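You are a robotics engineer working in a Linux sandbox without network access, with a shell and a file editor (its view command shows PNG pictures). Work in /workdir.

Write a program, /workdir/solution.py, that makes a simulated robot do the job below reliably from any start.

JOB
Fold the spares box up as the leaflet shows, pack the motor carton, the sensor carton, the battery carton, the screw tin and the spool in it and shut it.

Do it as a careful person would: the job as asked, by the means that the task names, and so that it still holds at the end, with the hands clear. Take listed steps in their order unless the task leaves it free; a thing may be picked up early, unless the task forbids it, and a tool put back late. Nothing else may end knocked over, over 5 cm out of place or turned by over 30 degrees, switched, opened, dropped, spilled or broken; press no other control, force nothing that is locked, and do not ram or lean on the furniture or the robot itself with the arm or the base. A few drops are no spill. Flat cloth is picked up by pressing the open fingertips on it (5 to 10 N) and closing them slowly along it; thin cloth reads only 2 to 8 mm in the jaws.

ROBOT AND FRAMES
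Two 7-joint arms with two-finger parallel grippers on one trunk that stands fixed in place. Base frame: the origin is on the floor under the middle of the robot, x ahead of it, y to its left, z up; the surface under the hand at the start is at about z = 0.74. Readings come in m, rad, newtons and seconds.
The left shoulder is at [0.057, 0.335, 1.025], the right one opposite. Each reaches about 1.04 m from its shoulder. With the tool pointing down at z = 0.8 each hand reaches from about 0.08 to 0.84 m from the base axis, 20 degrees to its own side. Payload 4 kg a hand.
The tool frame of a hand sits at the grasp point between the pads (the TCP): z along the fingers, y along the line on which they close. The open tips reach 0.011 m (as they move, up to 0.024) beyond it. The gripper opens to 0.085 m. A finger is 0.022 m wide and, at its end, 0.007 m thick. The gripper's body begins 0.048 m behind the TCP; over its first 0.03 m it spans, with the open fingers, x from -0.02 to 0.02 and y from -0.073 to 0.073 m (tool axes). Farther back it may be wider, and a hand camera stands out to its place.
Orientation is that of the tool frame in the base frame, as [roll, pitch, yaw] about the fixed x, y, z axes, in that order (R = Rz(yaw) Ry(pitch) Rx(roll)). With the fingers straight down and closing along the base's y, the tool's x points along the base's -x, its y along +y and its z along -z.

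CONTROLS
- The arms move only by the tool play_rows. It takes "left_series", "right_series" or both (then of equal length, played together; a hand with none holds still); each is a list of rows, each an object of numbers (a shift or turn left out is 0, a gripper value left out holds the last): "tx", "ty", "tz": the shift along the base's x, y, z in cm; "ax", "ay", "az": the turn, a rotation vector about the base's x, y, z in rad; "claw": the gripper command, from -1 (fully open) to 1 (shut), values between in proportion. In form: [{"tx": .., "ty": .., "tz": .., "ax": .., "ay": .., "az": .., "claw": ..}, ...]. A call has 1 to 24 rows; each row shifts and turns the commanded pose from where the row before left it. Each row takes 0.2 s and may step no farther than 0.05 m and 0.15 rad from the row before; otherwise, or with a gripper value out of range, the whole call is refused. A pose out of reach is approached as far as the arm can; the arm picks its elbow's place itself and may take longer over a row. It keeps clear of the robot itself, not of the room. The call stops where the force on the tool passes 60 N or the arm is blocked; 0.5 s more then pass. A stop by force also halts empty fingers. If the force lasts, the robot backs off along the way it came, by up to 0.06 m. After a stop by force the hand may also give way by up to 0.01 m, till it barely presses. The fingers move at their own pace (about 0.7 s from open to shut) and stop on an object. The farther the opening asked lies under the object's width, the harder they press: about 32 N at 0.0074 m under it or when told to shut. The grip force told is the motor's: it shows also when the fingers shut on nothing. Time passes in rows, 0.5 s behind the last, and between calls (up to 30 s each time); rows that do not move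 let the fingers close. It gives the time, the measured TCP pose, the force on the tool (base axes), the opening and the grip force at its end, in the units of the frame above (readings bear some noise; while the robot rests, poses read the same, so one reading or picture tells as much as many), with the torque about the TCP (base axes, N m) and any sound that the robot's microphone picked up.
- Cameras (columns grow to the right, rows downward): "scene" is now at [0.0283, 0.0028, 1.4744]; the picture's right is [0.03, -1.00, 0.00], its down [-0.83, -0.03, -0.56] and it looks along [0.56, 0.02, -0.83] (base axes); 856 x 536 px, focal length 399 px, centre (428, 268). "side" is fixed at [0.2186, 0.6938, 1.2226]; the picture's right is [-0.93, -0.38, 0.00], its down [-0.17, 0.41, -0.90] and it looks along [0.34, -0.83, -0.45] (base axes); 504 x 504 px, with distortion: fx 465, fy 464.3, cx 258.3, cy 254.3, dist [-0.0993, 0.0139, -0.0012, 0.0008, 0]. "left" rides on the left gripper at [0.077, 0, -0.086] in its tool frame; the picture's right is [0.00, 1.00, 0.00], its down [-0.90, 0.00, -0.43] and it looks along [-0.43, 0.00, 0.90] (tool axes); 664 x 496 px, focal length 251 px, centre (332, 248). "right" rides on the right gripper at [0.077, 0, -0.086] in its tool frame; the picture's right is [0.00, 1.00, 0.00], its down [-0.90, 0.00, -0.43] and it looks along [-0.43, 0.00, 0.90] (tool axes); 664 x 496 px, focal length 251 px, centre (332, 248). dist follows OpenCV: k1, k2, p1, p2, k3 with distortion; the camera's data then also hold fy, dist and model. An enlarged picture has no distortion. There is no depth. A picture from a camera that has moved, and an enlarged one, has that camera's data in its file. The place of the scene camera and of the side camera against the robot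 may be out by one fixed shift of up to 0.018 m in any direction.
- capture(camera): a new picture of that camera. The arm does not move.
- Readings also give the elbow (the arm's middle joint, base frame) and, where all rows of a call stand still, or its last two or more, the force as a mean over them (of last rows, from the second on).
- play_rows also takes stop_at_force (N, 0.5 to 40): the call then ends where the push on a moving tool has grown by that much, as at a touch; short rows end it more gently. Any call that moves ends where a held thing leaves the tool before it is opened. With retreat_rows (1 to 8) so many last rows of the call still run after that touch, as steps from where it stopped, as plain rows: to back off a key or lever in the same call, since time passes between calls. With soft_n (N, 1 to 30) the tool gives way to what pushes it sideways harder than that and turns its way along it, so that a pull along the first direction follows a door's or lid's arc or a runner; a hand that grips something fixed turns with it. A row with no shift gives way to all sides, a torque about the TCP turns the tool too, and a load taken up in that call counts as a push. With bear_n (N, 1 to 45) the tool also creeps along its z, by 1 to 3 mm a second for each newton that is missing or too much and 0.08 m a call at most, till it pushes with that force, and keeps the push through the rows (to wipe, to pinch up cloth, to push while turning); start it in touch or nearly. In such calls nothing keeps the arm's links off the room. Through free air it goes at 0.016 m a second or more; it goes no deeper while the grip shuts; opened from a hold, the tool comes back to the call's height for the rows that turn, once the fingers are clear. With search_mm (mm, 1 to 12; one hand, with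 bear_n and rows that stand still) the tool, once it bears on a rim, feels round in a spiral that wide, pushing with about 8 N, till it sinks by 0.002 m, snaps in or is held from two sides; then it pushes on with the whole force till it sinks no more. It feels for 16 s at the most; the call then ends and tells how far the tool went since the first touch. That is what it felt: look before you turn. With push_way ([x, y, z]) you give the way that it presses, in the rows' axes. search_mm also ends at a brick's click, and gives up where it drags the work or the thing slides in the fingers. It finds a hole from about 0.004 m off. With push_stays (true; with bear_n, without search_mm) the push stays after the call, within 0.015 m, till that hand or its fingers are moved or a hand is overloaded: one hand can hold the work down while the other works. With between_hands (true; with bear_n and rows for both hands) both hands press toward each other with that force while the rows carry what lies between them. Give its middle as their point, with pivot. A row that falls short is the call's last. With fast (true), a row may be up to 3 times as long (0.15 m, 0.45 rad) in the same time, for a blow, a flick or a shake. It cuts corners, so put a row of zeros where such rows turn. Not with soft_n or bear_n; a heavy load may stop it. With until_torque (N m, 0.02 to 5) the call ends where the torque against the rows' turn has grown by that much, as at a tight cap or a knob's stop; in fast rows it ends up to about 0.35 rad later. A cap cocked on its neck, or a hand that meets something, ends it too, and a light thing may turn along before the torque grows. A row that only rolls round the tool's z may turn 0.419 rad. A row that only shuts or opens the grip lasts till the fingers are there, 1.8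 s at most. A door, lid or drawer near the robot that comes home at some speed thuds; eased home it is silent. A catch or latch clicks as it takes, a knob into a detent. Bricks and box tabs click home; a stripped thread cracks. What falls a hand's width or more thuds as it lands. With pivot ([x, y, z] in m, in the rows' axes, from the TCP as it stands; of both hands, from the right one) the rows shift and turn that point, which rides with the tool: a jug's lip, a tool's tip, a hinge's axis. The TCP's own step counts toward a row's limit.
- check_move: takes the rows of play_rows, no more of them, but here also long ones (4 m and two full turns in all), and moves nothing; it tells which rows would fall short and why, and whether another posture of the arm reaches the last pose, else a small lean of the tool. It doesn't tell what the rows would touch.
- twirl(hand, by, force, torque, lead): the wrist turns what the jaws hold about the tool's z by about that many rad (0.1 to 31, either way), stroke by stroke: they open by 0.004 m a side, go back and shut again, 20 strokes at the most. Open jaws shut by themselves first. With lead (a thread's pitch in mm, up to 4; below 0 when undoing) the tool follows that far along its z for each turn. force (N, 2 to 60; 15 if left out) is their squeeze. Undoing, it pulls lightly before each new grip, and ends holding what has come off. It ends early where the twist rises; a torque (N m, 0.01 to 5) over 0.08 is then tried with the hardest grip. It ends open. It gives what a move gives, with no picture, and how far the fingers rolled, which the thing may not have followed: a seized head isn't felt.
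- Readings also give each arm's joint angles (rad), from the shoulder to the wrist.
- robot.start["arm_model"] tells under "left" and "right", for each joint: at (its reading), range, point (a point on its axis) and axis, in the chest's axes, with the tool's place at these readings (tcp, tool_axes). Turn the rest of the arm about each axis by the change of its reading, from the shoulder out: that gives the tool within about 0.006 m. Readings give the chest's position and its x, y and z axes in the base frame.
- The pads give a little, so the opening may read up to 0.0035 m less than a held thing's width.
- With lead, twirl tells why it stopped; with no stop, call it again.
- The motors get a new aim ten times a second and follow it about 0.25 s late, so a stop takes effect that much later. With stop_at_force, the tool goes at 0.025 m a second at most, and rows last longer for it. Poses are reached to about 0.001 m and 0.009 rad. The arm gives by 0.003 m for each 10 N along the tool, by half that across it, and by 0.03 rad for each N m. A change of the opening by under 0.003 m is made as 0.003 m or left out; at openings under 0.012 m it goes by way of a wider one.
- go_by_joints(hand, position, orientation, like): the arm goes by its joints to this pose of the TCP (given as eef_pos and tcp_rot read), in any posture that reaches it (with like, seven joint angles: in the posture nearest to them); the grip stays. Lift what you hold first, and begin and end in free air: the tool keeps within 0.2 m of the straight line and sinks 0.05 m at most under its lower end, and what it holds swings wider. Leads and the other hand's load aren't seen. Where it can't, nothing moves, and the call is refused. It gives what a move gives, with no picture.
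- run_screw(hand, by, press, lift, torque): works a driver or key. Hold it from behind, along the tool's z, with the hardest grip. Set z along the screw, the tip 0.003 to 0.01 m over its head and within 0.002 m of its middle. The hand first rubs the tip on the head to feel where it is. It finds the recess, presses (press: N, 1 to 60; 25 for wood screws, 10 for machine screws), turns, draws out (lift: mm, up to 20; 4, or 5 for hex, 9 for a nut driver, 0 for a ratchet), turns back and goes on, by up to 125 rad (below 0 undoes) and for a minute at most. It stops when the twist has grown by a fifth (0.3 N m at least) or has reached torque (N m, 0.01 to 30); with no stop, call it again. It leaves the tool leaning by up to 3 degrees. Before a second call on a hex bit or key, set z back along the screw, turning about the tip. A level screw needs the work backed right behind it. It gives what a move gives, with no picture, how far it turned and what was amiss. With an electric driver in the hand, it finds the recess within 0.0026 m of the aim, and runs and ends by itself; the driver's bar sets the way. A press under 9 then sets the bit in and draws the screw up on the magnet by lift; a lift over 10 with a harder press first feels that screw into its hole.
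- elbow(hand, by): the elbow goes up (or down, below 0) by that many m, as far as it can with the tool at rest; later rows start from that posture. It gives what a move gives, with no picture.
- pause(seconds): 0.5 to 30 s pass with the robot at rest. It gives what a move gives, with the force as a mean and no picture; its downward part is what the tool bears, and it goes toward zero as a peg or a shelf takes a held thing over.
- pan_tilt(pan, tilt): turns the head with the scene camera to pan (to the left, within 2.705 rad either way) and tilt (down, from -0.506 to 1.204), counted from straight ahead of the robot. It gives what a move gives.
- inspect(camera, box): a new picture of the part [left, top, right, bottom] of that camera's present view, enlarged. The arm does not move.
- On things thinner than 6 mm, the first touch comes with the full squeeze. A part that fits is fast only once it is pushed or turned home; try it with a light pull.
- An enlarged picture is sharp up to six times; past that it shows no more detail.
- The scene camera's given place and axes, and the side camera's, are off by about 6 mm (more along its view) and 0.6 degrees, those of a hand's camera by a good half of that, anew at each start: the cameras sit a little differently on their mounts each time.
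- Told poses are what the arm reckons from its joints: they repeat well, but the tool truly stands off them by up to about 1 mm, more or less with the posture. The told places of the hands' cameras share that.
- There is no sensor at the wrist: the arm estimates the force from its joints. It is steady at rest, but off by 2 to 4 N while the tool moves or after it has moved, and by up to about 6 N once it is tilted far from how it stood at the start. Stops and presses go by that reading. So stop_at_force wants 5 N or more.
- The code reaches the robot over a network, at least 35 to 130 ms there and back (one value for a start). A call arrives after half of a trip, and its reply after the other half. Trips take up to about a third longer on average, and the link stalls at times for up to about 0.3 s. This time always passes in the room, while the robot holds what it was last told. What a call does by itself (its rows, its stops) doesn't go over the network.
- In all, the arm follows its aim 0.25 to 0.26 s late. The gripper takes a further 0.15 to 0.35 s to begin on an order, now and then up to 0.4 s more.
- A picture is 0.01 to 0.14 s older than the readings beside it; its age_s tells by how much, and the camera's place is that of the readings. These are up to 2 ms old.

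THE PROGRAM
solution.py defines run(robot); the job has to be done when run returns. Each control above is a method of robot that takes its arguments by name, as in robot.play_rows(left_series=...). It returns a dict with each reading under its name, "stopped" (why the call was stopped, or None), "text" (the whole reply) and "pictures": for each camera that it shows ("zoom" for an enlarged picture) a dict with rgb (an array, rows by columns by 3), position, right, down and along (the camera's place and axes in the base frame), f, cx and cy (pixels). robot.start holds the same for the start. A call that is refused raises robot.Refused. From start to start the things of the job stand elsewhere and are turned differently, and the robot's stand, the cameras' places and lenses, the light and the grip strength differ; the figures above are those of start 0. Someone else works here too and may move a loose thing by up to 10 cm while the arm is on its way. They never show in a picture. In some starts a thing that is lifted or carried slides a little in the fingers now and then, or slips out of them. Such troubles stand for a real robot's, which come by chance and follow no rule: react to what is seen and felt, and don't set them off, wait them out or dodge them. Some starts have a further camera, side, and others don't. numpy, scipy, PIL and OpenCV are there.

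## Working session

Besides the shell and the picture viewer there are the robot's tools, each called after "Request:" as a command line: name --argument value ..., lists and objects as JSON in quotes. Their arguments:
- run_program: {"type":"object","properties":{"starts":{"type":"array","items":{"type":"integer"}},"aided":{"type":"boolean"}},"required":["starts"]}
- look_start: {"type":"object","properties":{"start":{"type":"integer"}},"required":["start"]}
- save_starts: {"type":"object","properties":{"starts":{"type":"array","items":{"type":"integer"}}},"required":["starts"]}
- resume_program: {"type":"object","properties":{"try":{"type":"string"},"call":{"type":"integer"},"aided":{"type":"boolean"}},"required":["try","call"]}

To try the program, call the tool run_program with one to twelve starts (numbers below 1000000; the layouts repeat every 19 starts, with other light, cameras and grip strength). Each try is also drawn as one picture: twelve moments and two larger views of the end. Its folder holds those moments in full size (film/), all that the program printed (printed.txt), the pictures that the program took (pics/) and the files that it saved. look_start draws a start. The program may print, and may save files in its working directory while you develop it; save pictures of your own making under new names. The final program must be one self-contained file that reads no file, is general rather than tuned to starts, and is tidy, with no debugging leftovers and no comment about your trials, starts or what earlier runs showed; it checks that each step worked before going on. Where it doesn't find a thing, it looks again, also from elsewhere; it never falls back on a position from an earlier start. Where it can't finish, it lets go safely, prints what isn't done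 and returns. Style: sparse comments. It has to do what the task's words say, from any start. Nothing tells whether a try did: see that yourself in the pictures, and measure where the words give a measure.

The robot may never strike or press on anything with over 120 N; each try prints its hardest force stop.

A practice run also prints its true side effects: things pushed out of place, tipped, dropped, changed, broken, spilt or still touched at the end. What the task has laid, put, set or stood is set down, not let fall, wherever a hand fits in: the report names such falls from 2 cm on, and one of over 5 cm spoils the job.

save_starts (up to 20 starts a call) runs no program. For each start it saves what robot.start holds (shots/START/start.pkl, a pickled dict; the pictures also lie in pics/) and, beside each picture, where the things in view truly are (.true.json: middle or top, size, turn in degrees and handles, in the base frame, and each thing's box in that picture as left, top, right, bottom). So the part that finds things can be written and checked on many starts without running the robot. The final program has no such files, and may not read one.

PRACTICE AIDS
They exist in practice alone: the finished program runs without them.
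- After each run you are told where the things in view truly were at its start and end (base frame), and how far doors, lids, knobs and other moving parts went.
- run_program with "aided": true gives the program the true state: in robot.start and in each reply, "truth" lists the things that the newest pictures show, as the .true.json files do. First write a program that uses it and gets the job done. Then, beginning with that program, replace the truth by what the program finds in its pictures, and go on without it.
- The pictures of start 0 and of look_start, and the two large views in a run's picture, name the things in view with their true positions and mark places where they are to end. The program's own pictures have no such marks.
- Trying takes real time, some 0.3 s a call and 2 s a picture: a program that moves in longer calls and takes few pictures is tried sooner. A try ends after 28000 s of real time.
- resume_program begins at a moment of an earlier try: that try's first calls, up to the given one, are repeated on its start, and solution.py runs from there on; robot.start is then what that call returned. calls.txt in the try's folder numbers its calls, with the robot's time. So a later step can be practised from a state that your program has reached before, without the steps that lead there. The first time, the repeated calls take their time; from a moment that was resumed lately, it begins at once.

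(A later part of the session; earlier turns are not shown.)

```bash
cd /workdir; cat dev/offline.py; cat src/b_track.py; ls runs/084_start394 runs/084_start394/pics; cat runs/084_start394/printed.txt
```

```text
import sys,pickle,json,glob,numpy as np,cv2
exec(''.join(open(f).read()+'\n\n' for f in sorted(glob.glob('/workdir/src/[a-f]_*.py'))))
def load(path):
    j=json.load(open(path[:-4]+'.json')); j['rgb']=cv2.imread(path)[...,::-1]
    cam=path[:-4].split('_')[-1]
    return View('scene' if cam=='zoom' else cam,j)
def pics(run): return sorted(glob.glob(f'/workdir/runs/{run}/pics/*.png'),key=lambda p:int(p.split('/')[-1].split('_')[0]))
def calib(run):
    P=[p for p in pics(run) if '/000_' not in p]
    s=find_box(load(P[0]),dict.fromkeys([*CREASES,'tipped'],0.),range(0,360,3))
    return calibrate(load(P[1]),[load(p) for p in P[2:10]],s)
def show(s,*names): return ' '.join('%s=%.1f'%(k,s[k]) for k in (*POSE,*names))
# ---------------------------------------------------------------- seeing the box

def white(logs):
    light = logs.mean(-1)
    return np.median(logs[light >= np.percentile(light, 92)], 0)


class View:
    """A picture. 'links' are capsules around the arms, which hide what lies behind them."""

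    def __init__(self, camera, picture, links=()):
        self.camera, self.links, self.mounts = camera, links, [camera]
        self.rgb = np.asarray(picture['rgb'], np.float32)
        self.told_place = np.array(picture['position']) * 1000 - TABLE
        self.told_axes = np.array([picture['right'], picture['down'], picture['along']]).T
        self.f, self.centre = picture['f'], np.array([picture['cx'], picture['cy']]) - .5
        self.size = np.array(self.rgb.shape[1::-1])
        soft = cv2.GaussianBlur(self.rgb, (0, 0), .7)
        self.level = np.minimum(soft[..., 1], soft[..., 2])
        self.teal = self.level - soft[..., 0] - np.maximum(0, abs(soft[..., 1] - soft[..., 2]) - .2 * self.level)
        cast = white(np.log(self.rgb[::4, ::4] + 15))
        self.cast = np.clip(cast - cast.mean(), -.12, .12)
        self.mount({})

    def mount(self, state):
        error = np.array([sum(state.get((m, i), 0.) for m in self.mounts) for i in range(6)])
        self.place = self.told_place + self.told_axes @ error[:3]
        self.axes = self.told_axes @ turn(error[3:])
        return self

    def project(self, points):
        q = (np.asarray(points, float) - self.place) @ self.axes
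        return self.centre + self.f * q[..., :2] / np.maximum(q[..., 2:], 1)

    def rays(self, pixels):
        q = (np.asarray(pixels, float) - self.centre) / self.f
        return unit(np.concatenate([q, np.ones_like(q[..., :1])], -1) @ self.axes.T)

    def ground(self, pixels, height=0):
        rays = self.rays(pixels)
        return self.place + rays * ((height - self.place[2]) / rays[..., 2:])

    def read(self, image, pixels):
        return cv2.remap(image, np.asarray(pixels, np.float32), None, cv2.INTER_LINEAR)

    def logs(self, points):
        """The colours at the points, in log units and without the camera's cast."""
        return np.log(self.read(self.rgb, self.project(points)) + 15) - self.cast

    def shows(self, points):
        shape, points = np.shape(points)[:-1], np.reshape(points, (-1, 3))
        pixels = self.project(points)
        seen = ((pixels > 3) & (pixels < self.size - 4)).all(-1)
        rays, depth = unit(points - self.place), norm(points - self.place)
        for a, b, radius in self.links:
            for ball in np.linspace(a, b, int(norm(b - a) / radius * 1.5) + 2) - self.place:
                along = np.clip(rays @ ball, 0, depth)
                seen &= ball @ ball - 2 * along * (rays @ ball) + along ** 2 > radius ** 2
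        return seen.reshape(shape)


class Edges:
    """The borders of teal faces that a view should show, if the box is in the given state."""

    def __init__(self, view, state, names=PANELS):
        self.view = view.mount(state)
        frames = panel_frames(state)
        face = {n: CARD * np.sign((view.place - o) @ a[:, 2] - CARD) for n, (a, o) in frames.items()}
        self.names = list(names)
        self.owner = np.concatenate([[i] * len(PANELS[n].rim) for i, n in enumerate(self.names)])
        rim = np.concatenate([PANELS[n].rim for n in self.names])
        lift = np.array([face[n] for n in self.names])[self.owner, None] * Z
        self.flat = rim[:, :3] + lift
        points = self.place(frames, self.flat)
        self.pixels = view.project(points)
        along = view.project(self.place(frames, self.flat + np.cross(Z, rim[:, 3:6]))) - self.pixels
        across = unit(along @ [[0, -1], [1, 0]])
        inward = view.project(self.place(frames, self.flat - 10 * rim[:, 3:6])) - self.pixels
        breadth = (inward * across).sum(1)
        self.normals = -across * np.sign(breadth)[:, None]
        cut = ((view.project(self.place(frames, self.flat - 2 * lift)) - self.pixels) * self.normals).sum(1)

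        def first_face(pixels):
            rays, nearest = view.rays(pixels), np.full(len(pixels), np.inf)
            for n, (axes, origin) in frames.items():
                eye, way = (view.place - origin) @ axes, rays @ axes
                t = (CARD + face[n] - eye[2]) / (way[:, 2] + 1e-12)
                hit = (t > 0) & (PANELS[n].outside(eye + t[:, None] * way) < .4)
                nearest = np.where(hit, np.minimum(nearest, t), nearest)
            return nearest

        depth = norm(points - view.place)
        visible = (first_face(self.pixels) > depth - 1.5) & view.shows(points)
        inner, near, outer = (np.isfinite(first_face(self.pixels + k * self.normals)) for k in (-3, 1.2, 3))
        keep = visible & inner & (~(near | outer) | ((rim[:, 6] > 0) & (cut > 1.2)))
        self.weight = np.where(rim[keep, 6] > 0, 1, .4)
        self.owner, self.flat = self.owner[keep], self.flat[keep]
        self.pixels, self.normals = self.pixels[keep], self.normals[keep]

    def place(self, frames, flat):
        axes, origins = (np.array([frames[n][i] for n in self.names])[self.owner] for i in (0, 1))
        return np.einsum('nij,nj->ni', axes, flat) + origins

    def search(self, span):
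        """How far out, in pixels, the teal really ends at each border point, and whether it does."""
        if not len(self.pixels):
            return np.zeros(0), np.zeros(0, bool)
        steps = np.arange(-span - 2, span + 2.1, .5)
        line = self.pixels[:, None] + steps[:, None] * self.normals[:, None]
        sideways = (self.normals @ [[0, -1], [1, 0]])[:, None]
        teal = np.mean([self.view.read(self.view.teal, line + k * sideways) for k in (-1.2, 0, 1.2)], 0)
        inside, level = teal[:, :-8], self.view.read(self.view.level, line)[:, :-8]
        drop = (inside - teal[:, 8:]) / np.maximum(inside, 12)
        valid = (inside > .22 * level + 4) & (drop > .35)
        slope = (teal[:, 2:-6] - teal[:, 6:-2]) / np.maximum(inside, teal.max(1, keepdims=True, initial=0) / 2 + 6)
        steps, rows = steps[4:-4], np.arange(len(teal))
        peak = np.zeros_like(valid)
        peak[:, 1:-1] = (slope[:, 1:-1] >= slope[:, :-2]) & (slope[:, 1:-1] > slope[:, 2:])
        best = np.argmax((valid & peak) * np.minimum(slope, .5) * np.exp(-(steps / span) ** 2), 1)
        found = (valid & peak)[rows, best]
        best = np.clip(best, 1, len(steps) - 2)
        a, b, c = (slope[rows, best + k] for k in (-1, 0, 1))
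        return steps[best] + .25 * np.clip((a - c) / np.minimum(a - 2 * b + c, -1e-6), -1, 1), found

    def support(self, span):
        offset, found = self.search(span)
        return found * np.exp(-(offset / span * 1.3) ** 2)


def fit(views, state, spread, spans=(9, 6, 4, 3, 2), names=PANELS):
    """Moves the entries of the state that are named in 'spread' till the box's borders match the views."""
    keys, sigma = list(spread), np.array(list(spread.values()), float)
    value = np.array([state.get(k, 0.) for k in keys])
    start = value * [isinstance(k, str) for k in keys]

    def full(v):
        return {**state, **dict(zip(keys, v))}

    for span in spans:
        edges = [Edges(view, full(value), names) for view in views]
        offset, found = (np.concatenate(part) for part in zip(*(e.search(span) for e in edges)))
        weight = found * np.concatenate([e.weight for e in edges])

        def error(v):
            s = full(v)
            frames = panel_frames(s)
            return np.concatenate([((e.view.mount(s).project(e.place(frames, e.flat)) - e.pixels) * e.normals).sum(1)
                                   for e in edges]) - offset

        base = error(value)
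        slopes = np.array([(error(value + .01 * step) - base) * 100 for step in np.eye(len(keys))]).T
        change = np.zeros(len(keys))
        for scale in np.geomspace(span, span / 5, 6):
            w = .3 * weight / (1 + ((base + slopes @ change) / scale) ** 2) ** 2
            change = np.linalg.solve((slopes.T * w) @ slopes + np.diag(sigma ** -2),
                                     (start - value) / sigma ** 2 - slopes.T @ (w * base))
        value = value + change
    return full(value)


def agreement(views, state):
    support = np.concatenate([Edges(view, state).support(5) for view in views])
    return support.sum() / (len(support) + 5)


GRID_STEP = 2.5
GRID = grid(np.arange(120, 950, GRID_STEP), np.arange(-620, 620, GRID_STEP), 0)[:, :, 0]


def silhouette(view, shapes):
    """The cells of GRID that convex shapes cover or hide in the view."""
    mask = np.zeros(GRID.shape[:2], np.uint8)
    for corners in shapes:
        cells = (view.ground(view.project(corners)) - GRID[0, 0])[:, 1::-1] / GRID_STEP
        cv2.fillConvexPoly(mask, cv2.convexHull(np.rint(cells).astype(np.int32)), 1)
    return mask > 0


def box_shapes(state):
    return [origin + PANELS[n].outline @ axes[:, :2].T for n, (axes, origin) in panel_frames(state).items()]


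def teal_cells(view):
    pixels = view.project(GRID)
    return view.read(view.teal, pixels) > .22 * view.read(view.level, pixels) + 4


def scan(view, state, crease, low, high):
    """The state with the likeliest angle for a crease."""
    teal, shown = teal_cells(view.mount(state)), view.shows(GRID)

    def score(option):
        wrong = (silhouette(view, box_shapes(option)) ^ teal) & shown
        return (Edges(view, option).support(4) - .3).sum() - .06 * wrong.sum()

    return max(({**state, crease: angle} for angle in range(low, high + 1)), key=score)


def find_box(view, state, yaws):
    teal = teal_cells(view)
    contours = cv2.findContours(teal.astype(np.uint8), cv2.RETR_EXTERNAL, cv2.CHAIN_APPROX_SIMPLE)[0]
    outline = max(contours, key=cv2.contourArea, default=None)
    if outline is None or cv2.contourArea(outline) * GRID_STEP ** 2 < 20000:
        raise Failed('the box is not in view')
    teal = cv2.drawContours(np.zeros(teal.shape, np.uint8), [outline], 0, 1, -1) > 0
    middle, options = GRID[teal].mean(0), []
    for yaw in yaws:
        option = {**state, 'x': middle[0], 'y': middle[1], 'yaw': yaw}
        for _ in range(3):
            model = silhouette(view, box_shapes(option))
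            option['x'], option['y'], _ = [option['x'], option['y'], 0] + middle - GRID[model].mean(0)
        options.append(((model ^ teal).sum(), option))
    return min(options, key=lambda o: o[0])[1]


def calibrate(scene, hand_views, state):
    """The flat blank, seen from several sides, tells its own place and how each camera sits on its mount."""
    def mount(name, shift, angle):
        return {(name, i): angle if i > 2 else shift for i in range(6)}

    pose = dict.fromkeys(POSE, 30)
    state = fit(hand_views, state, pose, (22, 14, 9))
    state = fit([scene], state, mount('scene', 12, .45), (36, 24, 14, 9))
    spread = {**pose, **mount('scene', 12, .45), **mount('left', 3, .25), **mount('right', 3, .25)}
    for number, view in enumerate(hand_views):
        view.mounts = [view.camera, number]
        spread.update(mount(number, .6, .08))
    return fit([scene, *hand_views], state, spread, (12, 9, 6, 4, 3, 2))


runs/084_start394:
calls.txt
film
film.png
pics
printed.txt
solution.py

runs/084_start394/pics:
000_left.json
000_left.png
000_right.json
000_right.png
000_scene.json
000_scene.png
000_side.json
000_side.png
006_scene.json
006_scene.png
007_zoom.json
007_zoom.png
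010_left.json
010_left.png
014_left.json
014_left.png
018_left.json
018_left.png
021_left.json
021_left.png
028_right.json
028_right.png
032_right.json
032_right.png
035_right.json
035_right.png
039_right.json
039_right.png
048_scene.json
048_scene.png
049_zoom.json
049_zoom.png
052_left.json
052_left.png
056_left.json
056_left.png
060_left.json
060_left.png
063_left.json
063_left.png
070_right.json
070_right.png
074_right.json
074_right.png
077_right.json
077_right.png
081_right.json
081_right.png
090_scene.json
090_scene.png
091_zoom.json
091_zoom.png
094_left.json
094_left.png
098_left.json
098_left.png
101_left.json
101_left.png
105_left.json
105_left.png
111_right.json
111_right.png
114_right.json
114_right.png
118_right.json
118_right.png
121_right.json
121_right.png
129_scene.json
129_scene.png
130_zoom.json
130_zoom.png
133_left.json
133_left.png
136_left.json
136_left.png
140_left.json
140_left.png
143_left.json
143_left.png
149_right.json
149_right.png
153_right.json
153_right.png
156_right.json
156_right.png
159_right.json
159_right.png
167_scene.json
167_scene.png
168_zoom.json
168_zoom.png
171_left.json
171_left.png
174_left.json
174_left.png
177_left.json
177_left.png
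181_left.json
181_left.png
186_right.json
186_right.png
190_right.json
190_right.png
193_right.json
193_right.png
196_right.json
196_right.png
204_scene.json
204_scene.png
205_zoom.json
205_zoom.png
208_left.json
208_left.png
211_left.json
211_left.png
214_left.json
214_left.png
218_left.json
218_left.png
223_right.json
223_right.png
226_right.json
226_right.png
230_right.json
230_right.png
233_right.json
233_right.png
241_scene.json
241_scene.png
242_zoom.json
242_zoom.png
245_left.json
245_left.png
248_left.json
248_left.png
251_left.json
251_left.png
254_left.json
254_left.png
260_right.json
260_right.png
263_right.json
263_right.png
266_right.json
266_right.png
269_right.json
269_right.png
find the blank and the spares: the pictures of the blank do not agree
find the blank and the spares: the pictures of the blank do not agree
find the blank and the spares: the pictures of the blank do not agree
find the blank and the spares: the pictures of the blank do not agree
find the blank and the spares: the pictures of the blank do not agree
find the blank and the spares: the pictures of the blank do not agree
find the blank and the spares: the pictures of the blank do not agree
not done: find the blank and the spares, make room, fold the far side wall, fold the near side wall, fold the far front ear, fold the near front ear, fold the far back ear, fold the near back ear, raise the front wall, lock the front wall, fold the back wall, fold the flap, fold the near wing, fold the far wing, pack the motor carton, pack the sensor carton, pack the battery carton, pack the screw tin, pack the spool, check the contents, shut the lid
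```

```bash
cd /workdir; cat src/e_cell.py; ls runs/084_start385/pics | tail -40; cat runs/084_start385/printed.txt
```

```text
# ---------------------------------------------------------------- looking and handling

EASY_JOINTS = [-.5, .55, -1.05, 1.5, .48, 1.37, 2.55]
Grasp = namedtuple('Grasp', 'spare hand z swing width handy')


class Cell:
    def __init__(self, robot):
        self.robot, self.arms, self.spares = robot, Arms(robot), make_spares()
        self.state, self.unsure = {}, {}
        self.F = self.L = self.overview = self.table = self.goal = None

    # ---- moving

    def world(self, points):
        axes, origin = box_frame(self.state)
        return origin + np.asarray(points, float) @ axes.T

    def pose(self, hand, tips, z, swing, width, finger=None):
        """Hand.pose in the box frame."""
        axes, _ = box_frame(self.state)
        return hand.pose(self.world(tips), axes @ z, swing + wrap(hand.swing_toward(axes[:, 0])), width,
                         None if finger is None else axes @ finger)

    def obstacles(self, without=None):
        spares = [s.points() for s in self.spares if s is not without]
        return cKDTree(np.concatenate([self.table.points, card_points(self.state), *spares]))

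    def route(self, hand, goal):
        """The lowest way that passes clear over the box and all else."""
        if not self.table:
            return hand.route(goal, 130)
        load = self.arms.grasp and self.arms.grasp.spare
        obstacles = self.obstacles(load)
        for height in range(80 if load else 110, 230, 30):
            route = hand.route(goal, height)
            if clearance(route[:-1], obstacles) > 22:
                return route
        return hand.route(goal, 230)

    def travel(self, hand, goal):
        near = norm(goal.place - hand.aim.place) < 20 and norm(difference(hand.aim, goal)[1]) < 5
        hand.go([goal] if near else self.route(hand, goal), 48)

    def lower(self, hand, goal, height=25):
        """Travels to the goal, and feels its way down the last stretch."""
        self.travel(hand, goal._replace(place=goal.place + height * Z))
        if hand.go([goal], stop_at_force=8)['stopped']:
            raise Failed('the fingers met something on their way down')

    def feel(self, hand, goal):
        """Lowers the hand till it touches, as it should about at the goal. Tells how far above it that was."""
        self.travel(hand, goal._replace(place=goal.place + 26 * Z))
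        height = hand.touch(28) - goal.place[2]
        if height > 5:
            raise Failed('the fingers met something on their way down')
        return height

    def park(self, *hands, swing=None):
        ways = {}
        for hand in hands or self.arms.hands:
            hand.settle()
            ways[hand] = self.route(hand, hand.pose(np.array([400, 420 * hand.side, 230]), -Z,
                                                    hand.swing(hand.aim) if swing is None else swing, hand.aim.width))
        self.arms.move(ways, 48)

    def unwind(self):
        """Parks both arms in their usual posture."""
        self.park(swing=0)
        for hand in self.arms.hands:
            if abs(hand.reading('joint angles') - EASY_JOINTS).max() > 1:
                self.arms.note(self.robot.go_by_joints(
                    hand=hand.name, position=hand.reading('eef_pos').tolist(),
                    orientation=hand.reading('tcp_rot').tolist(), like=EASY_JOINTS))
                hand.settle()

    def back_off(self):
        """Lets go of all, draws the fingers out along themselves, and parks."""
        for hand in self.arms.hands:
            hand.settle()
        if self.arms.grasp:
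            self.put_back()
        for hand in self.arms.hands:
            if hand.aim.width < hand.measured().width - .5:
                hand.set_width(min(OPEN, hand.measured().width + 8))
            if hand.tips()[2] < 200:
                hand.go([hand.shifted(-50 * hand.aim.axes[:, 2])], 20)
        self.unwind()

    def recover(self):
        self.back_off()
        if self.table:
            self.track(self.unsure)

    def let_go(self):
        for way_out in (self.back_off, lambda: self.arms.grasp and self.release(250), self.back_off):
            try:
                way_out()
            except (Failed, self.robot.Refused) as trouble:
                print(f'letting go: {trouble}')

    # ---- looking

    def capture(self, camera):
        self.arms.wait(.5)
        picture = self.robot.capture(camera=camera)['pictures'][camera]
        return View(camera, picture, self.arms.links() if camera == 'scene' else ()).mount(self.state)

    def zoom(self, points, margin=0):
        pixels = self.overview.mount(self.state).project(np.reshape(points, (-1, 3)))
        box = np.clip([pixels.min(0) - margin, pixels.max(0) + margin], 0, self.overview.size).astype(int)
        picture = self.robot.inspect(camera='scene', box=box.ravel().tolist())['pictures']['zoom']
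        return View('scene', picture, self.arms.links()).mount(self.state)

    def survey(self):
        self.unwind()
        self.arms.note(self.robot.pan_tilt(pan=0, tilt=1.0))
        self.overview = self.capture('scene')
        self.state = find_box(self.overview.mount({}), dict.fromkeys([*CREASES, 'tipped'], 0.), range(0, 360, 3))
        self.F, self.L = self.arms.hands[::-1] if box_frame(self.state)[0][1, 1] > 0 else self.arms.hands
        scene, views = self.zoom(card_points(self.state), 12), []
        x, y, _ = np.clip(self.world(65 * Y), [410, -80, 0], [500, 80, 0])
        for hand in self.arms.hands:
            for dx, dy, z, swing in ((-90, 100, 170, 0), (0, -40, 150, 90), (60, 120, 190, 180), (0, 220, 160, 270)):
                self.travel(hand, hand.pose(np.array([x + dx, y + dy * hand.side, z]), -Z, swing, OPEN))
                views.append(self.capture(hand.name))
            self.park(hand, swing=0)
        self.state = calibrate(scene, views, self.state)
        if agreement([scene, *views], self.state) < .65:
            raise Failed('the pictures of the blank do not agree')
        self.find(self.spares)
        self.table = Table(self.capture('scene'), box_shapes(self.state) + [s.points() for s in self.spares])

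    def refine(self, state, unsure, at_work):
        extremes = [{**state, **{n: limits[i] for n, limits in unsure.items()}} for i in (0, 1)]
        low, high = map(panel_frames, extremes)
        sure = [n for n in PANELS if np.allclose(low[n][0], high[n][0])]
        view = self.zoom(np.concatenate([card_points(s) for s in extremes]), 10)
        state = fit([view], state, dict(x=4, y=4, yaw=1) if at_work else dict(x=10, y=10, yaw=3), (18, 10, 6, 3), sure)
        for name, limits in unsure.items():
            state = scan(view, state, name, *limits)
        state = fit([view], state, {**dict(x=2, y=2, yaw=.7), **dict.fromkeys(unsure, 3)}, (4, 3, 2))
        return agreement([view], state), state

    def track(self, unsure=(), at_work=False):
        """Finds the box anew, and the angle of each unsure crease within its limits."""
        unsure = dict(unsure)
        if self.state['tipped'] and not at_work:
            unsure.setdefault('back', (0, 60))
        score, state = self.refine(self.state, unsure, at_work)
        if score < .65 and not at_work:
            self.park()
            scene = self.capture('scene')
            for tipped in (False, True) if 2 < self.state['back'] < 70 else [self.state['tipped']]:
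                guess = find_box(scene, {**self.state, 'tipped': tipped}, self.state['yaw'] + np.arange(-60, 61, 3))
                score, state = max((score, state), self.refine(guess, unsure, at_work), key=lambda o: o[0])
        if score < .52:
            raise Failed('the box is not where it was')
        self.state = state

    def look_down(self, middle):
        hand = min(self.arms.hands, key=lambda h: norm(h.shoulder - middle))
        way = (hand.shoulder - middle) * [1, 1, 0]
        far = ramp(norm(way), 450, 600)
        tips = middle + unit(way) * max(norm(way) - 700, 30 + 60 * far) + 110 * Z
        hand.go(self.route(hand, hand.pose(tips, lean(way, 20 * far), hand.swing_toward(-way), OPEN))[:-1], 48)
        view = self.capture(hand.name)
        self.park(hand)
        return view

    def searches(self, spares):
        """Views with the middles of their parts of the table: first where the spares were, then all over."""
        tiles = [np.array([x, y, 0.]) for x in (680, 400) for y in (0, 270, -270)]
        for middle in [s.place * [1, 1, 0] for s in spares if s.place is not None]:
            yield self.look_down(middle), middle
        for middle in tiles:
            yield self.zoom(middle + grid([-180, 180], [-180, 180], 0)), middle
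        for middle in tiles:
            yield self.look_down(middle), middle

    def find(self, spares):
        known = [s for s in spares if s.place is not None]
        view = self.zoom([s.place + grid([-130, 130], [-130, 130], 0) for s in known]) if known else None
        missing = [s for s in spares if s not in known or not (self.spot(s, view, s.place, 4, .45)
                                                               or self.spot(s, view, s.place, 105, .5))]
        for view, middle in self.searches(missing) if missing else ():
            missing = [s for s in missing if not self.spot(s, view, middle, 150, .52)]
            if not missing:
                break
        if missing:
            raise Failed(f'the {missing[0].name} is not in view')

    def spot(self, spare, view, middle, span, least):
        match = spare.match(view, middle, span)
        if match.score > least:
            _, spare.place, spare.yaw, spare.lie = match
            spare.place[2] = 2 * CARD * (norm(card_points(self.state) - spare.place).min() < 10)
        return match.score > least

    # ---- picking and placing

    def grasp_pose(self, grasp, place):
        tips = place + Z * (3.5 + 11 * norm(grasp.z[:2])) + grasp.z * [1, 1, 0] * grasp.spare.lie.height / 3
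        width = grasp.hand.aim.width if self.arms.grasp else grasp.width + 12
        return grasp.hand.pose(tips, grasp.z, grasp.swing, grasp.width)._replace(width=width)

    def grasps(self, spare):
        """A handy grasp is one with which the spare can go into the box."""
        for hand in self.arms.hands:
            inward = (hand.shoulder - spare.place) * [1, 1, 0]
            for angle in range(0, 360, 30 if spare.lie.round else 90):
                way = turn(Z * (spare.yaw + angle)) @ X
                swing, width = hand.swing_toward(way), spare.lie.length if angle % 180 else spare.lie.width
                for pitch in (0, 5, 10, 15, 20, 30, 40) if -15 < swing < 300 else ():
                    z = lean(inward if pitch < 20 else way * (way @ inward), pitch)
                    yield Grasp(spare, hand, z, swing, width, pitch <= 20 and width == spare.lie.width)

    def plan_grasp(self, spare):
        obstacles, options = self.obstacles(spare), []
        for grasp in self.grasps(spare):
            pose = self.grasp_pose(grasp, spare.place)
            poses = [pose._replace(place=pose.place + Z * z) for z in (0, 35, 75)]
            room = clearance(poses, obstacles)
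            if room > -1 and all(map(grasp.hand.reaches, poses)):
                slant = 12 * norm(grasp.z[:2]) + 30 * abs(pose.axes[2, 1])
                options.append((min(room, 12) + 8 * grasp.handy - slant - abs(grasp.swing) / 100
                                - norm(spare.place - grasp.hand.shoulder) / 100, grasp))
        return max(options, key=lambda o: o[0])[1] if options else None

    def pick(self, spare):
        for _ in range(3):
            grasp, place, yaw = self.plan_grasp(spare), spare.place, spare.yaw
            if not grasp:
                raise Failed(f'the fingers cannot get at the {spare.name}')
            hand, pose = grasp.hand, self.grasp_pose(grasp, place)
            self.travel(hand, pose._replace(place=pose.place + 70 * Z))
            view, height = self.capture(hand.name), spare.lie.height
            if self.spot(spare, view, place, 8, .4) and spare.lie.height == height:
                break
            self.park(hand)
            if not self.spot(spare, view, place, 110, .5):
                raise Failed(f'the {spare.name} is not under the hand')
        else:
            raise Failed(f'the {spare.name} does not stay put')
        grasp = grasp._replace(swing=grasp.swing + hand.side * wrap(spare.yaw - yaw, 180))
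        pose = self.grasp_pose(grasp, spare.place)
        hand.go([pose._replace(place=pose.place + Z * z) for z in (70, 26)])
        if hand.go([pose], stop_at_force=8)['stopped']:
            raise Failed(f'the fingers met something beside the {spare.name}')
        hand.set_width(grasp.width - 4.5)
        if hand.reading('finger_force') < 12:
            hand.set_width(grasp.width - 7.5)
        if abs(hand.measured().width - grasp.width + 1.5) > 3 or not hand.holds():
            raise Failed(f'the {spare.name} is not in the fingers')
        self.arms.grasp = grasp

    def carry(self, place, swing=None):
        """Brings the held spare over a place; the hand pitches as it did in picking it."""
        grasp = self.arms.grasp
        pitch = np.degrees(np.arcsin(-grasp.z @ grasp.hand.heading(grasp.swing)))
        swing = grasp.swing if swing is None else swing + 180 * (pitch < -8)
        grasp = grasp._replace(swing=swing, z=lean(grasp.hand.heading(swing), pitch))
        self.travel(grasp.hand, self.grasp_pose(grasp, place + 62 * Z))
        return grasp

    def put(self, place, swing=None):
        grasp = self.carry(place, swing)
        spare, hand, _, swing, *_ = grasp
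        goal = self.grasp_pose(grasp, place)
        seen = spare.match(self.capture(hand.name), place + 62 * Z, 25)
        if not hand.holds():
            raise Failed(f'the {spare.name} slipped out')
        if seen.score > .35:
            error = 0 if spare.lie.round else wrap(hand.swing_toward(turn(Z * seen.yaw) @ X) - swing, 90)
            goal = self.grasp_pose(grasp._replace(swing=swing - error), 2 * place + 62 * Z - seen.place)
        hand.go([goal._replace(place=goal.place + Z * z) for z in (62, 28)])
        self.release(36)
        spare.place = place
        if not self.spot(spare, self.capture(hand.name), place, 25, .35):
            spare.fallen = True
            raise Failed(f'the {spare.name} is not where it was put')

    def release(self, depth):
        hand, width = self.arms.grasp.hand, self.arms.grasp.width
        hand.touch(depth, 5)
        hand.go([hand.shifted(.7 * Z)])
        self.arms.grasp = None
        hand.set_width(width + 6)
        hand.go([hand.shifted(-25 * hand.aim.axes[:, 2]), hand.shifted(85 * Z)])

    def put_back(self):
        spare, hand = self.arms.grasp[:2]
        if hand.holds():
            self.put(spare.place)
        else:
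            self.arms.grasp, spare.fallen, spare.place = None, True, hand.tips() * [1, 1, 0]
416_zoom.json
416_zoom.png
418_zoom.json
418_zoom.png
419_zoom.json
419_zoom.png
422_left.json
422_left.png
425_zoom.json
425_zoom.png
426_zoom.json
426_zoom.png
427_zoom.json
427_zoom.png
430_left.json
430_left.png
433_zoom.json
433_zoom.png
434_zoom.json
434_zoom.png
435_zoom.json
435_zoom.png
438_left.json
438_left.png
441_zoom.json
441_zoom.png
442_zoom.json
442_zoom.png
443_zoom.json
443_zoom.png
447_left.json
447_left.png
450_zoom.json
450_zoom.png
451_zoom.json
451_zoom.png
452_zoom.json
452_zoom.png
455_left.json
455_left.png
pack the motor carton: stopped in row 8 (left hand): the held thing left the tool; the commanded pose is now the measured one
pack the motor carton: the motor carton is not under the hand
pack the motor carton: the motor carton is not under the hand
pack the motor carton: the motor carton is not under the hand
pack the motor carton: the motor carton is not under the hand
pack the motor carton: the motor carton is not under the hand
pack the motor carton: the motor carton is not under the hand
not done: pack the motor carton, pack the sensor carton, pack the battery carton, pack the screw tin, pack the spool, check the contents, shut the lid
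```

```bash
cd /workdir; cat src/c_things.py; cat dev/mont.py; cat dev/ed.py; ls runs/084_start385/pics/*.png | tail -45 | tr '\n' ' '
```

```text
# ---------------------------------------------------------------- seeing the spares and the table

def ramp(value, low, high):
    return np.clip((value - low) / (high - low), 0, 1)


def tint(high, low):
    """Tells where in a picture, given in log units, the channels 'high' all exceed the channels 'low'."""
    def colour(logs):
        strength = np.min([logs[..., a] - logs[..., b] for a, b in zip(high, low)], 0)
        return ramp(strength / np.maximum(cv2.dilate(strength, np.ones((9, 9))), .3), .2, .55)
    return colour


def silver(logs):
    return (1 - ramp(np.ptp(logs - white(logs), axis=-1), .2, .45)) * ramp(logs.mean(-1), 4.4, 4.8)


def red(logs):
    return ramp(logs[..., 0] - logs[..., 1:].max(-1), .3, .8)


def black(logs):
    return ramp(logs[..., 1:].max(-1) - logs[..., 0], -.7, -.25) * ramp(-logs.max(-1), -5, -4.65)


def edge_map(logs):
    """Crests of the gradient, as complex numbers of twice their angle: both sides of an edge count alike."""
    rows, columns = np.gradient(cv2.GaussianBlur(logs, (0, 0), .6), axis=(0, 1))
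    power = (rows ** 2 + columns ** 2).sum(-1)
    return ((rows + 1j * columns) ** 2).sum(-1) / (cv2.dilate(power, np.ones((3, 3))) + .03 ** 2)


Match = namedtuple('Match', 'score place yaw lie')


class Lie:
    """A way in which a spare can lie: its size, an outline on its top, and the colours at distances out from that."""

    def __init__(self, size, outline, colours):
        self.length, self.width, self.height = size
        self.round = self.length == self.width
        if self.round:
            self.normals = np.array([[cos(a), sin(a), 0] for a in range(0, 360, 6)])
            self.edge = self.normals * outline[0] / 2
        else:
            half = np.array([*outline, 0]) / 2
            sides = [(g * n, t * (t @ half - 2)) for n, t in ((X, Y), (Y, X)) for g in (1, -1)]
            self.edge = np.concatenate([n * half + np.linspace(-t, t, 15) for n, t in sides])
            self.normals = np.repeat([n for n, _ in sides], 15, 0)
        self.colours = colours

    def match(self, view, middle, span):
        steps = np.arange(-span - 40, span + 41)
        logs = view.logs(grid(steps, steps, 0)[:, :, 0] + middle + self.height * Z)
        edges = edge_map(logs)
        rings = [(offset, colour(logs)) for offset, colour in self.colours.items()]
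        if min(image.sum() for _, image in rings) < len(self.edge):
            return Match(0, middle, 0, self)

        def score(yaw, mean):
            edge, normals = ((p @ turn(Z * yaw).T)[:, :2] for p in (self.edge, self.normals))
            double = (normals @ [1, 1j]) ** 2
            total = mean(edges.real, edge, double.real) + mean(edges.imag, edge, double.imag)
            for offset, image in rings:
                total *= mean(image, edge + offset * normals, abs(double))
            return total

        def everywhere(image, offsets, weights):
            kernel = np.zeros((81, 81), np.float32)
            np.add.at(kernel, tuple(np.rint(offsets + 40).astype(int).T), weights / len(offsets))
            return cv2.filter2D(image, -1, kernel)[40:-40, 40:-40]

        def nearby(image, offsets, weights):
            return view.read(image, (spots[:, None] + offsets + 40)[..., ::-1]) @ weights / len(offsets)

        scores = np.array([score(yaw, everywhere) for yaw in range(0, 1 if self.round else 180, 6)])
        k, i, j = np.unravel_index(scores.argmax(), scores.shape)
        spots = grid(i + np.arange(-1.5, 1.6, .25), j + np.arange(-1.5, 1.6, .25), 0).reshape(-1, 3)[:, :2]
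        yaws = [0] if self.round else 6 * k + np.arange(-5, 5.1, .5)
        scores = np.array([score(yaw, nearby) for yaw in yaws])
        weights = np.maximum(scores - .95 * scores.max(), 0) + 1e-12
        place = middle + [*np.average(spots, 0, weights.sum(0)) - span, 0]
        return Match(scores.max(), place, np.average(yaws, 0, weights.sum(1)), self)


class Spare:
    """A spare lies label up, unless it has fallen. 'slot' is its place in the box, clear of the lid's wings."""

    def __init__(self, name, size, colour, label, slot, label_colours=None):
        self.name, self.slot = name, np.array([*slot, 2 * CARD])
        length, width, height = size
        self.lies = [Lie(size, label, label_colours or {1.3: colour}),
                     Lie(size, (length - .5, width - .5), {-1.3: colour})]
        if length != width:
            self.lies.append(Lie((length, height, width), (length, height), {-1.8: colour}))
        self.place, self.yaw, self.lie, self.fallen = None, 0, self.lies[0], False

    def match(self, view, middle, span):
        """The best match within 'span' of 'middle'."""
        return max((lie.match(view, middle, span) for lie in self.lies[:2 + self.fallen]), key=lambda m: m.score)

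    def points(self):
        lie, steps = self.lie, np.linspace(-.5, .5, 9)
        foot = lie.normals[::3] * lie.width / 2 if lie.round else grid(steps * lie.length, steps[::2] * lie.width, 0)
        foot = self.place + foot.reshape(-1, 3) @ turn(Z * self.yaw).T
        return np.r_[foot, foot + lie.height * Z]


def make_spares():
    return [Spare('motor carton', (62, 28, 20), tint((0, 1), (2, 2)), (56.5, 23), (36, -27)),
            Spare('sensor carton', (52, 30, 18), tint((0, 2), (1, 1)), (47, 25), (-46, 29)),
            Spare('battery carton', (56, 34, 17), tint((1, 2), (0, 1)), (51, 29), (-38, -24)),
            Spare('screw tin', (38, 38, 17), silver, (32.5, 32.5), (53, 27), {-1.8: silver}),
            Spare('spool', (42, 42, 18), black, (31.5, 31.5), (8, 39), {-1.8: red, 2.2: black})]


def morph(mask, operation, rows, columns):
    return cv2.morphologyEx(mask.astype(np.uint8), operation, np.ones((rows, columns))) > 0


def free_distance(taken):
    return cv2.distanceTransform((~taken).astype(np.uint8), cv2.DIST_L2, 5) * GRID_STEP


class Table:
    """The table's front edge, the joints between its tops, and what stands on it apart from the known shapes."""

    def __init__(self, view, shapes):
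        logs = view.logs(GRID)
        light = cv2.GaussianBlur(logs.mean(-1), (0, 0), .8)
        hue = cv2.GaussianBlur(logs - logs.mean(-1, keepdims=True), (0, 0), 1)
        middle = abs(GRID[0, :, 1]) < 350
        self.edge = GRID[2 + np.argmax(np.median((light[4:124] - light[:120])[:, middle], 1)), 0, 0]
        known = morph(silhouette(view, shapes), cv2.MORPH_DILATE, 9, 9)
        self.top = (GRID[..., 0] > self.edge + 10) & view.shows(GRID)
        bare = middle & (GRID[..., 0] < 800) & self.top & ~known
        marked = (norm(hue - np.median(hue[bare], 0)) > .2) | (light < np.median(light[bare]) - .7)
        marked |= cv2.morphologyEx(light, cv2.MORPH_GRADIENT, np.ones((3, 3))) > .12
        marked &= self.top & ~known
        thin = marked & ~morph(marked, cv2.MORPH_OPEN, 1, 9)
        seam = thin.sum(0) > .5 * (self.top & ~known).sum(0) + 10
        self.seams = GRID[0, seam, 1]
        marked &= ~morph(seam[None], cv2.MORPH_DILATE, 1, 7)
        _, labels, stats, _ = cv2.connectedComponentsWithStats(marked.astype(np.uint8))
        self.taken = morph(marked & (stats[labels, 4] > 40), cv2.MORPH_CLOSE, 15, 15)
        border = GRID[self.taken & ~morph(self.taken, cv2.MORPH_ERODE, 3, 3)][::2]
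        self.points = np.concatenate([border + Z * z for z in range(10, 111, 20)])


import sys,glob
from PIL import Image,ImageDraw
def mont(files,out,w=640,cols=3):
    ims=[Image.open(f).convert('RGB') for f in files]
    ims=[i.resize((w,int(i.height*w/i.width))) for i in ims]; h=max(i.height for i in ims)
    W=Image.new('RGB',(w*min(cols,len(ims)),h*((len(ims)+cols-1)//cols)))
    for k,(i,f) in enumerate(zip(ims,files)):
        ImageDraw.Draw(i).text((4,2),f.split('/')[-1][:-4],fill='red',font_size=18); W.paste(i,((k%cols)*w,(k//cols)*h))
    W.save(out)
if __name__=='__main__':
    mont(sys.argv[3:],'/workdir/pics/m.png',int(sys.argv[1]),int(sys.argv[2]))
def edit(p):
    global s,path
    path='/workdir/'+p; s=open(path).read()
def rep(a,b):
    global s
    assert s.count(a)==1,(a,s.count(a)); s=s.replace(a,b); open(path,'w').write(s)
def span(a,b,new):
    global s
    i=s.index(a); j=s.index(b,i) if b else len(s); s=s[:i]+new+s[j:]; open(path,'w').write(s)
runs/084_start385/pics/336_zoom.png runs/084_start385/pics/337_zoom.png runs/084_start385/pics/338_zoom.png runs/084_start385/pics/342_zoom.png runs/084_start385/pics/350_zoom.png runs/084_start385/pics/356_zoom.png runs/084_start385/pics/357_zoom.png runs/084_start385/pics/358_zoom.png runs/084_start385/pics/362_zoom.png runs/084_start385/pics/369_zoom.png runs/084_start385/pics/375_zoom.png runs/084_start385/pics/376_zoom.png runs/084_start385/pics/387_zoom.png runs/084_start385/pics/388_zoom.png runs/084_start385/pics/391_left.png runs/084_start385/pics/399_zoom.png runs/084_start385/pics/400_zoom.png runs/084_start385/pics/401_zoom.png runs/084_start385/pics/404_left.png runs/084_start385/pics/406_zoom.png runs/084_start385/pics/407_zoom.png runs/084_start385/pics/408_zoom.png runs/084_start385/pics/409_zoom.png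 runs/084_start385/pics/410_zoom.png runs/084_start385/pics/413_left.png runs/084_start385/pics/416_zoom.png runs/084_start385/pics/418_zoom.png runs/084_start385/pics/419_zoom.png runs/084_start385/pics/422_left.png runs/084_start385/pics/425_zoom.png runs/084_start385/pics/426_zoom.png runs/084_start385/pics/427_zoom.png runs/084_start385/pics/430_left.png runs/084_start385/pics/433_zoom.png runs/084_start385/pics/434_zoom.png runs/084_start385/pics/435_zoom.png runs/084_start385/pics/438_left.png runs/084_start385/pics/441_zoom.png runs/084_start385/pics/442_zoom.png runs/084_start385/pics/443_zoom.png runs/084_start385/pics/447_left.png runs/084_start385/pics/450_zoom.png runs/084_start385/pics/451_zoom.png runs/084_start385/pics/452_zoom.png runs/084_start385/pics/455_left.png 
```

```bash
cd /workdir; P=runs/084_start394/pics; python3 dev/mont.py 500 4 $P/006_scene.png $P/007_zoom.png $P/010_left.png $P/014_left.png $P/018_left.png $P/021_left.png $P/028_right.png $P/032_right.png $P/035_right.png $P/039_right.png
```

```text
(no output)
```

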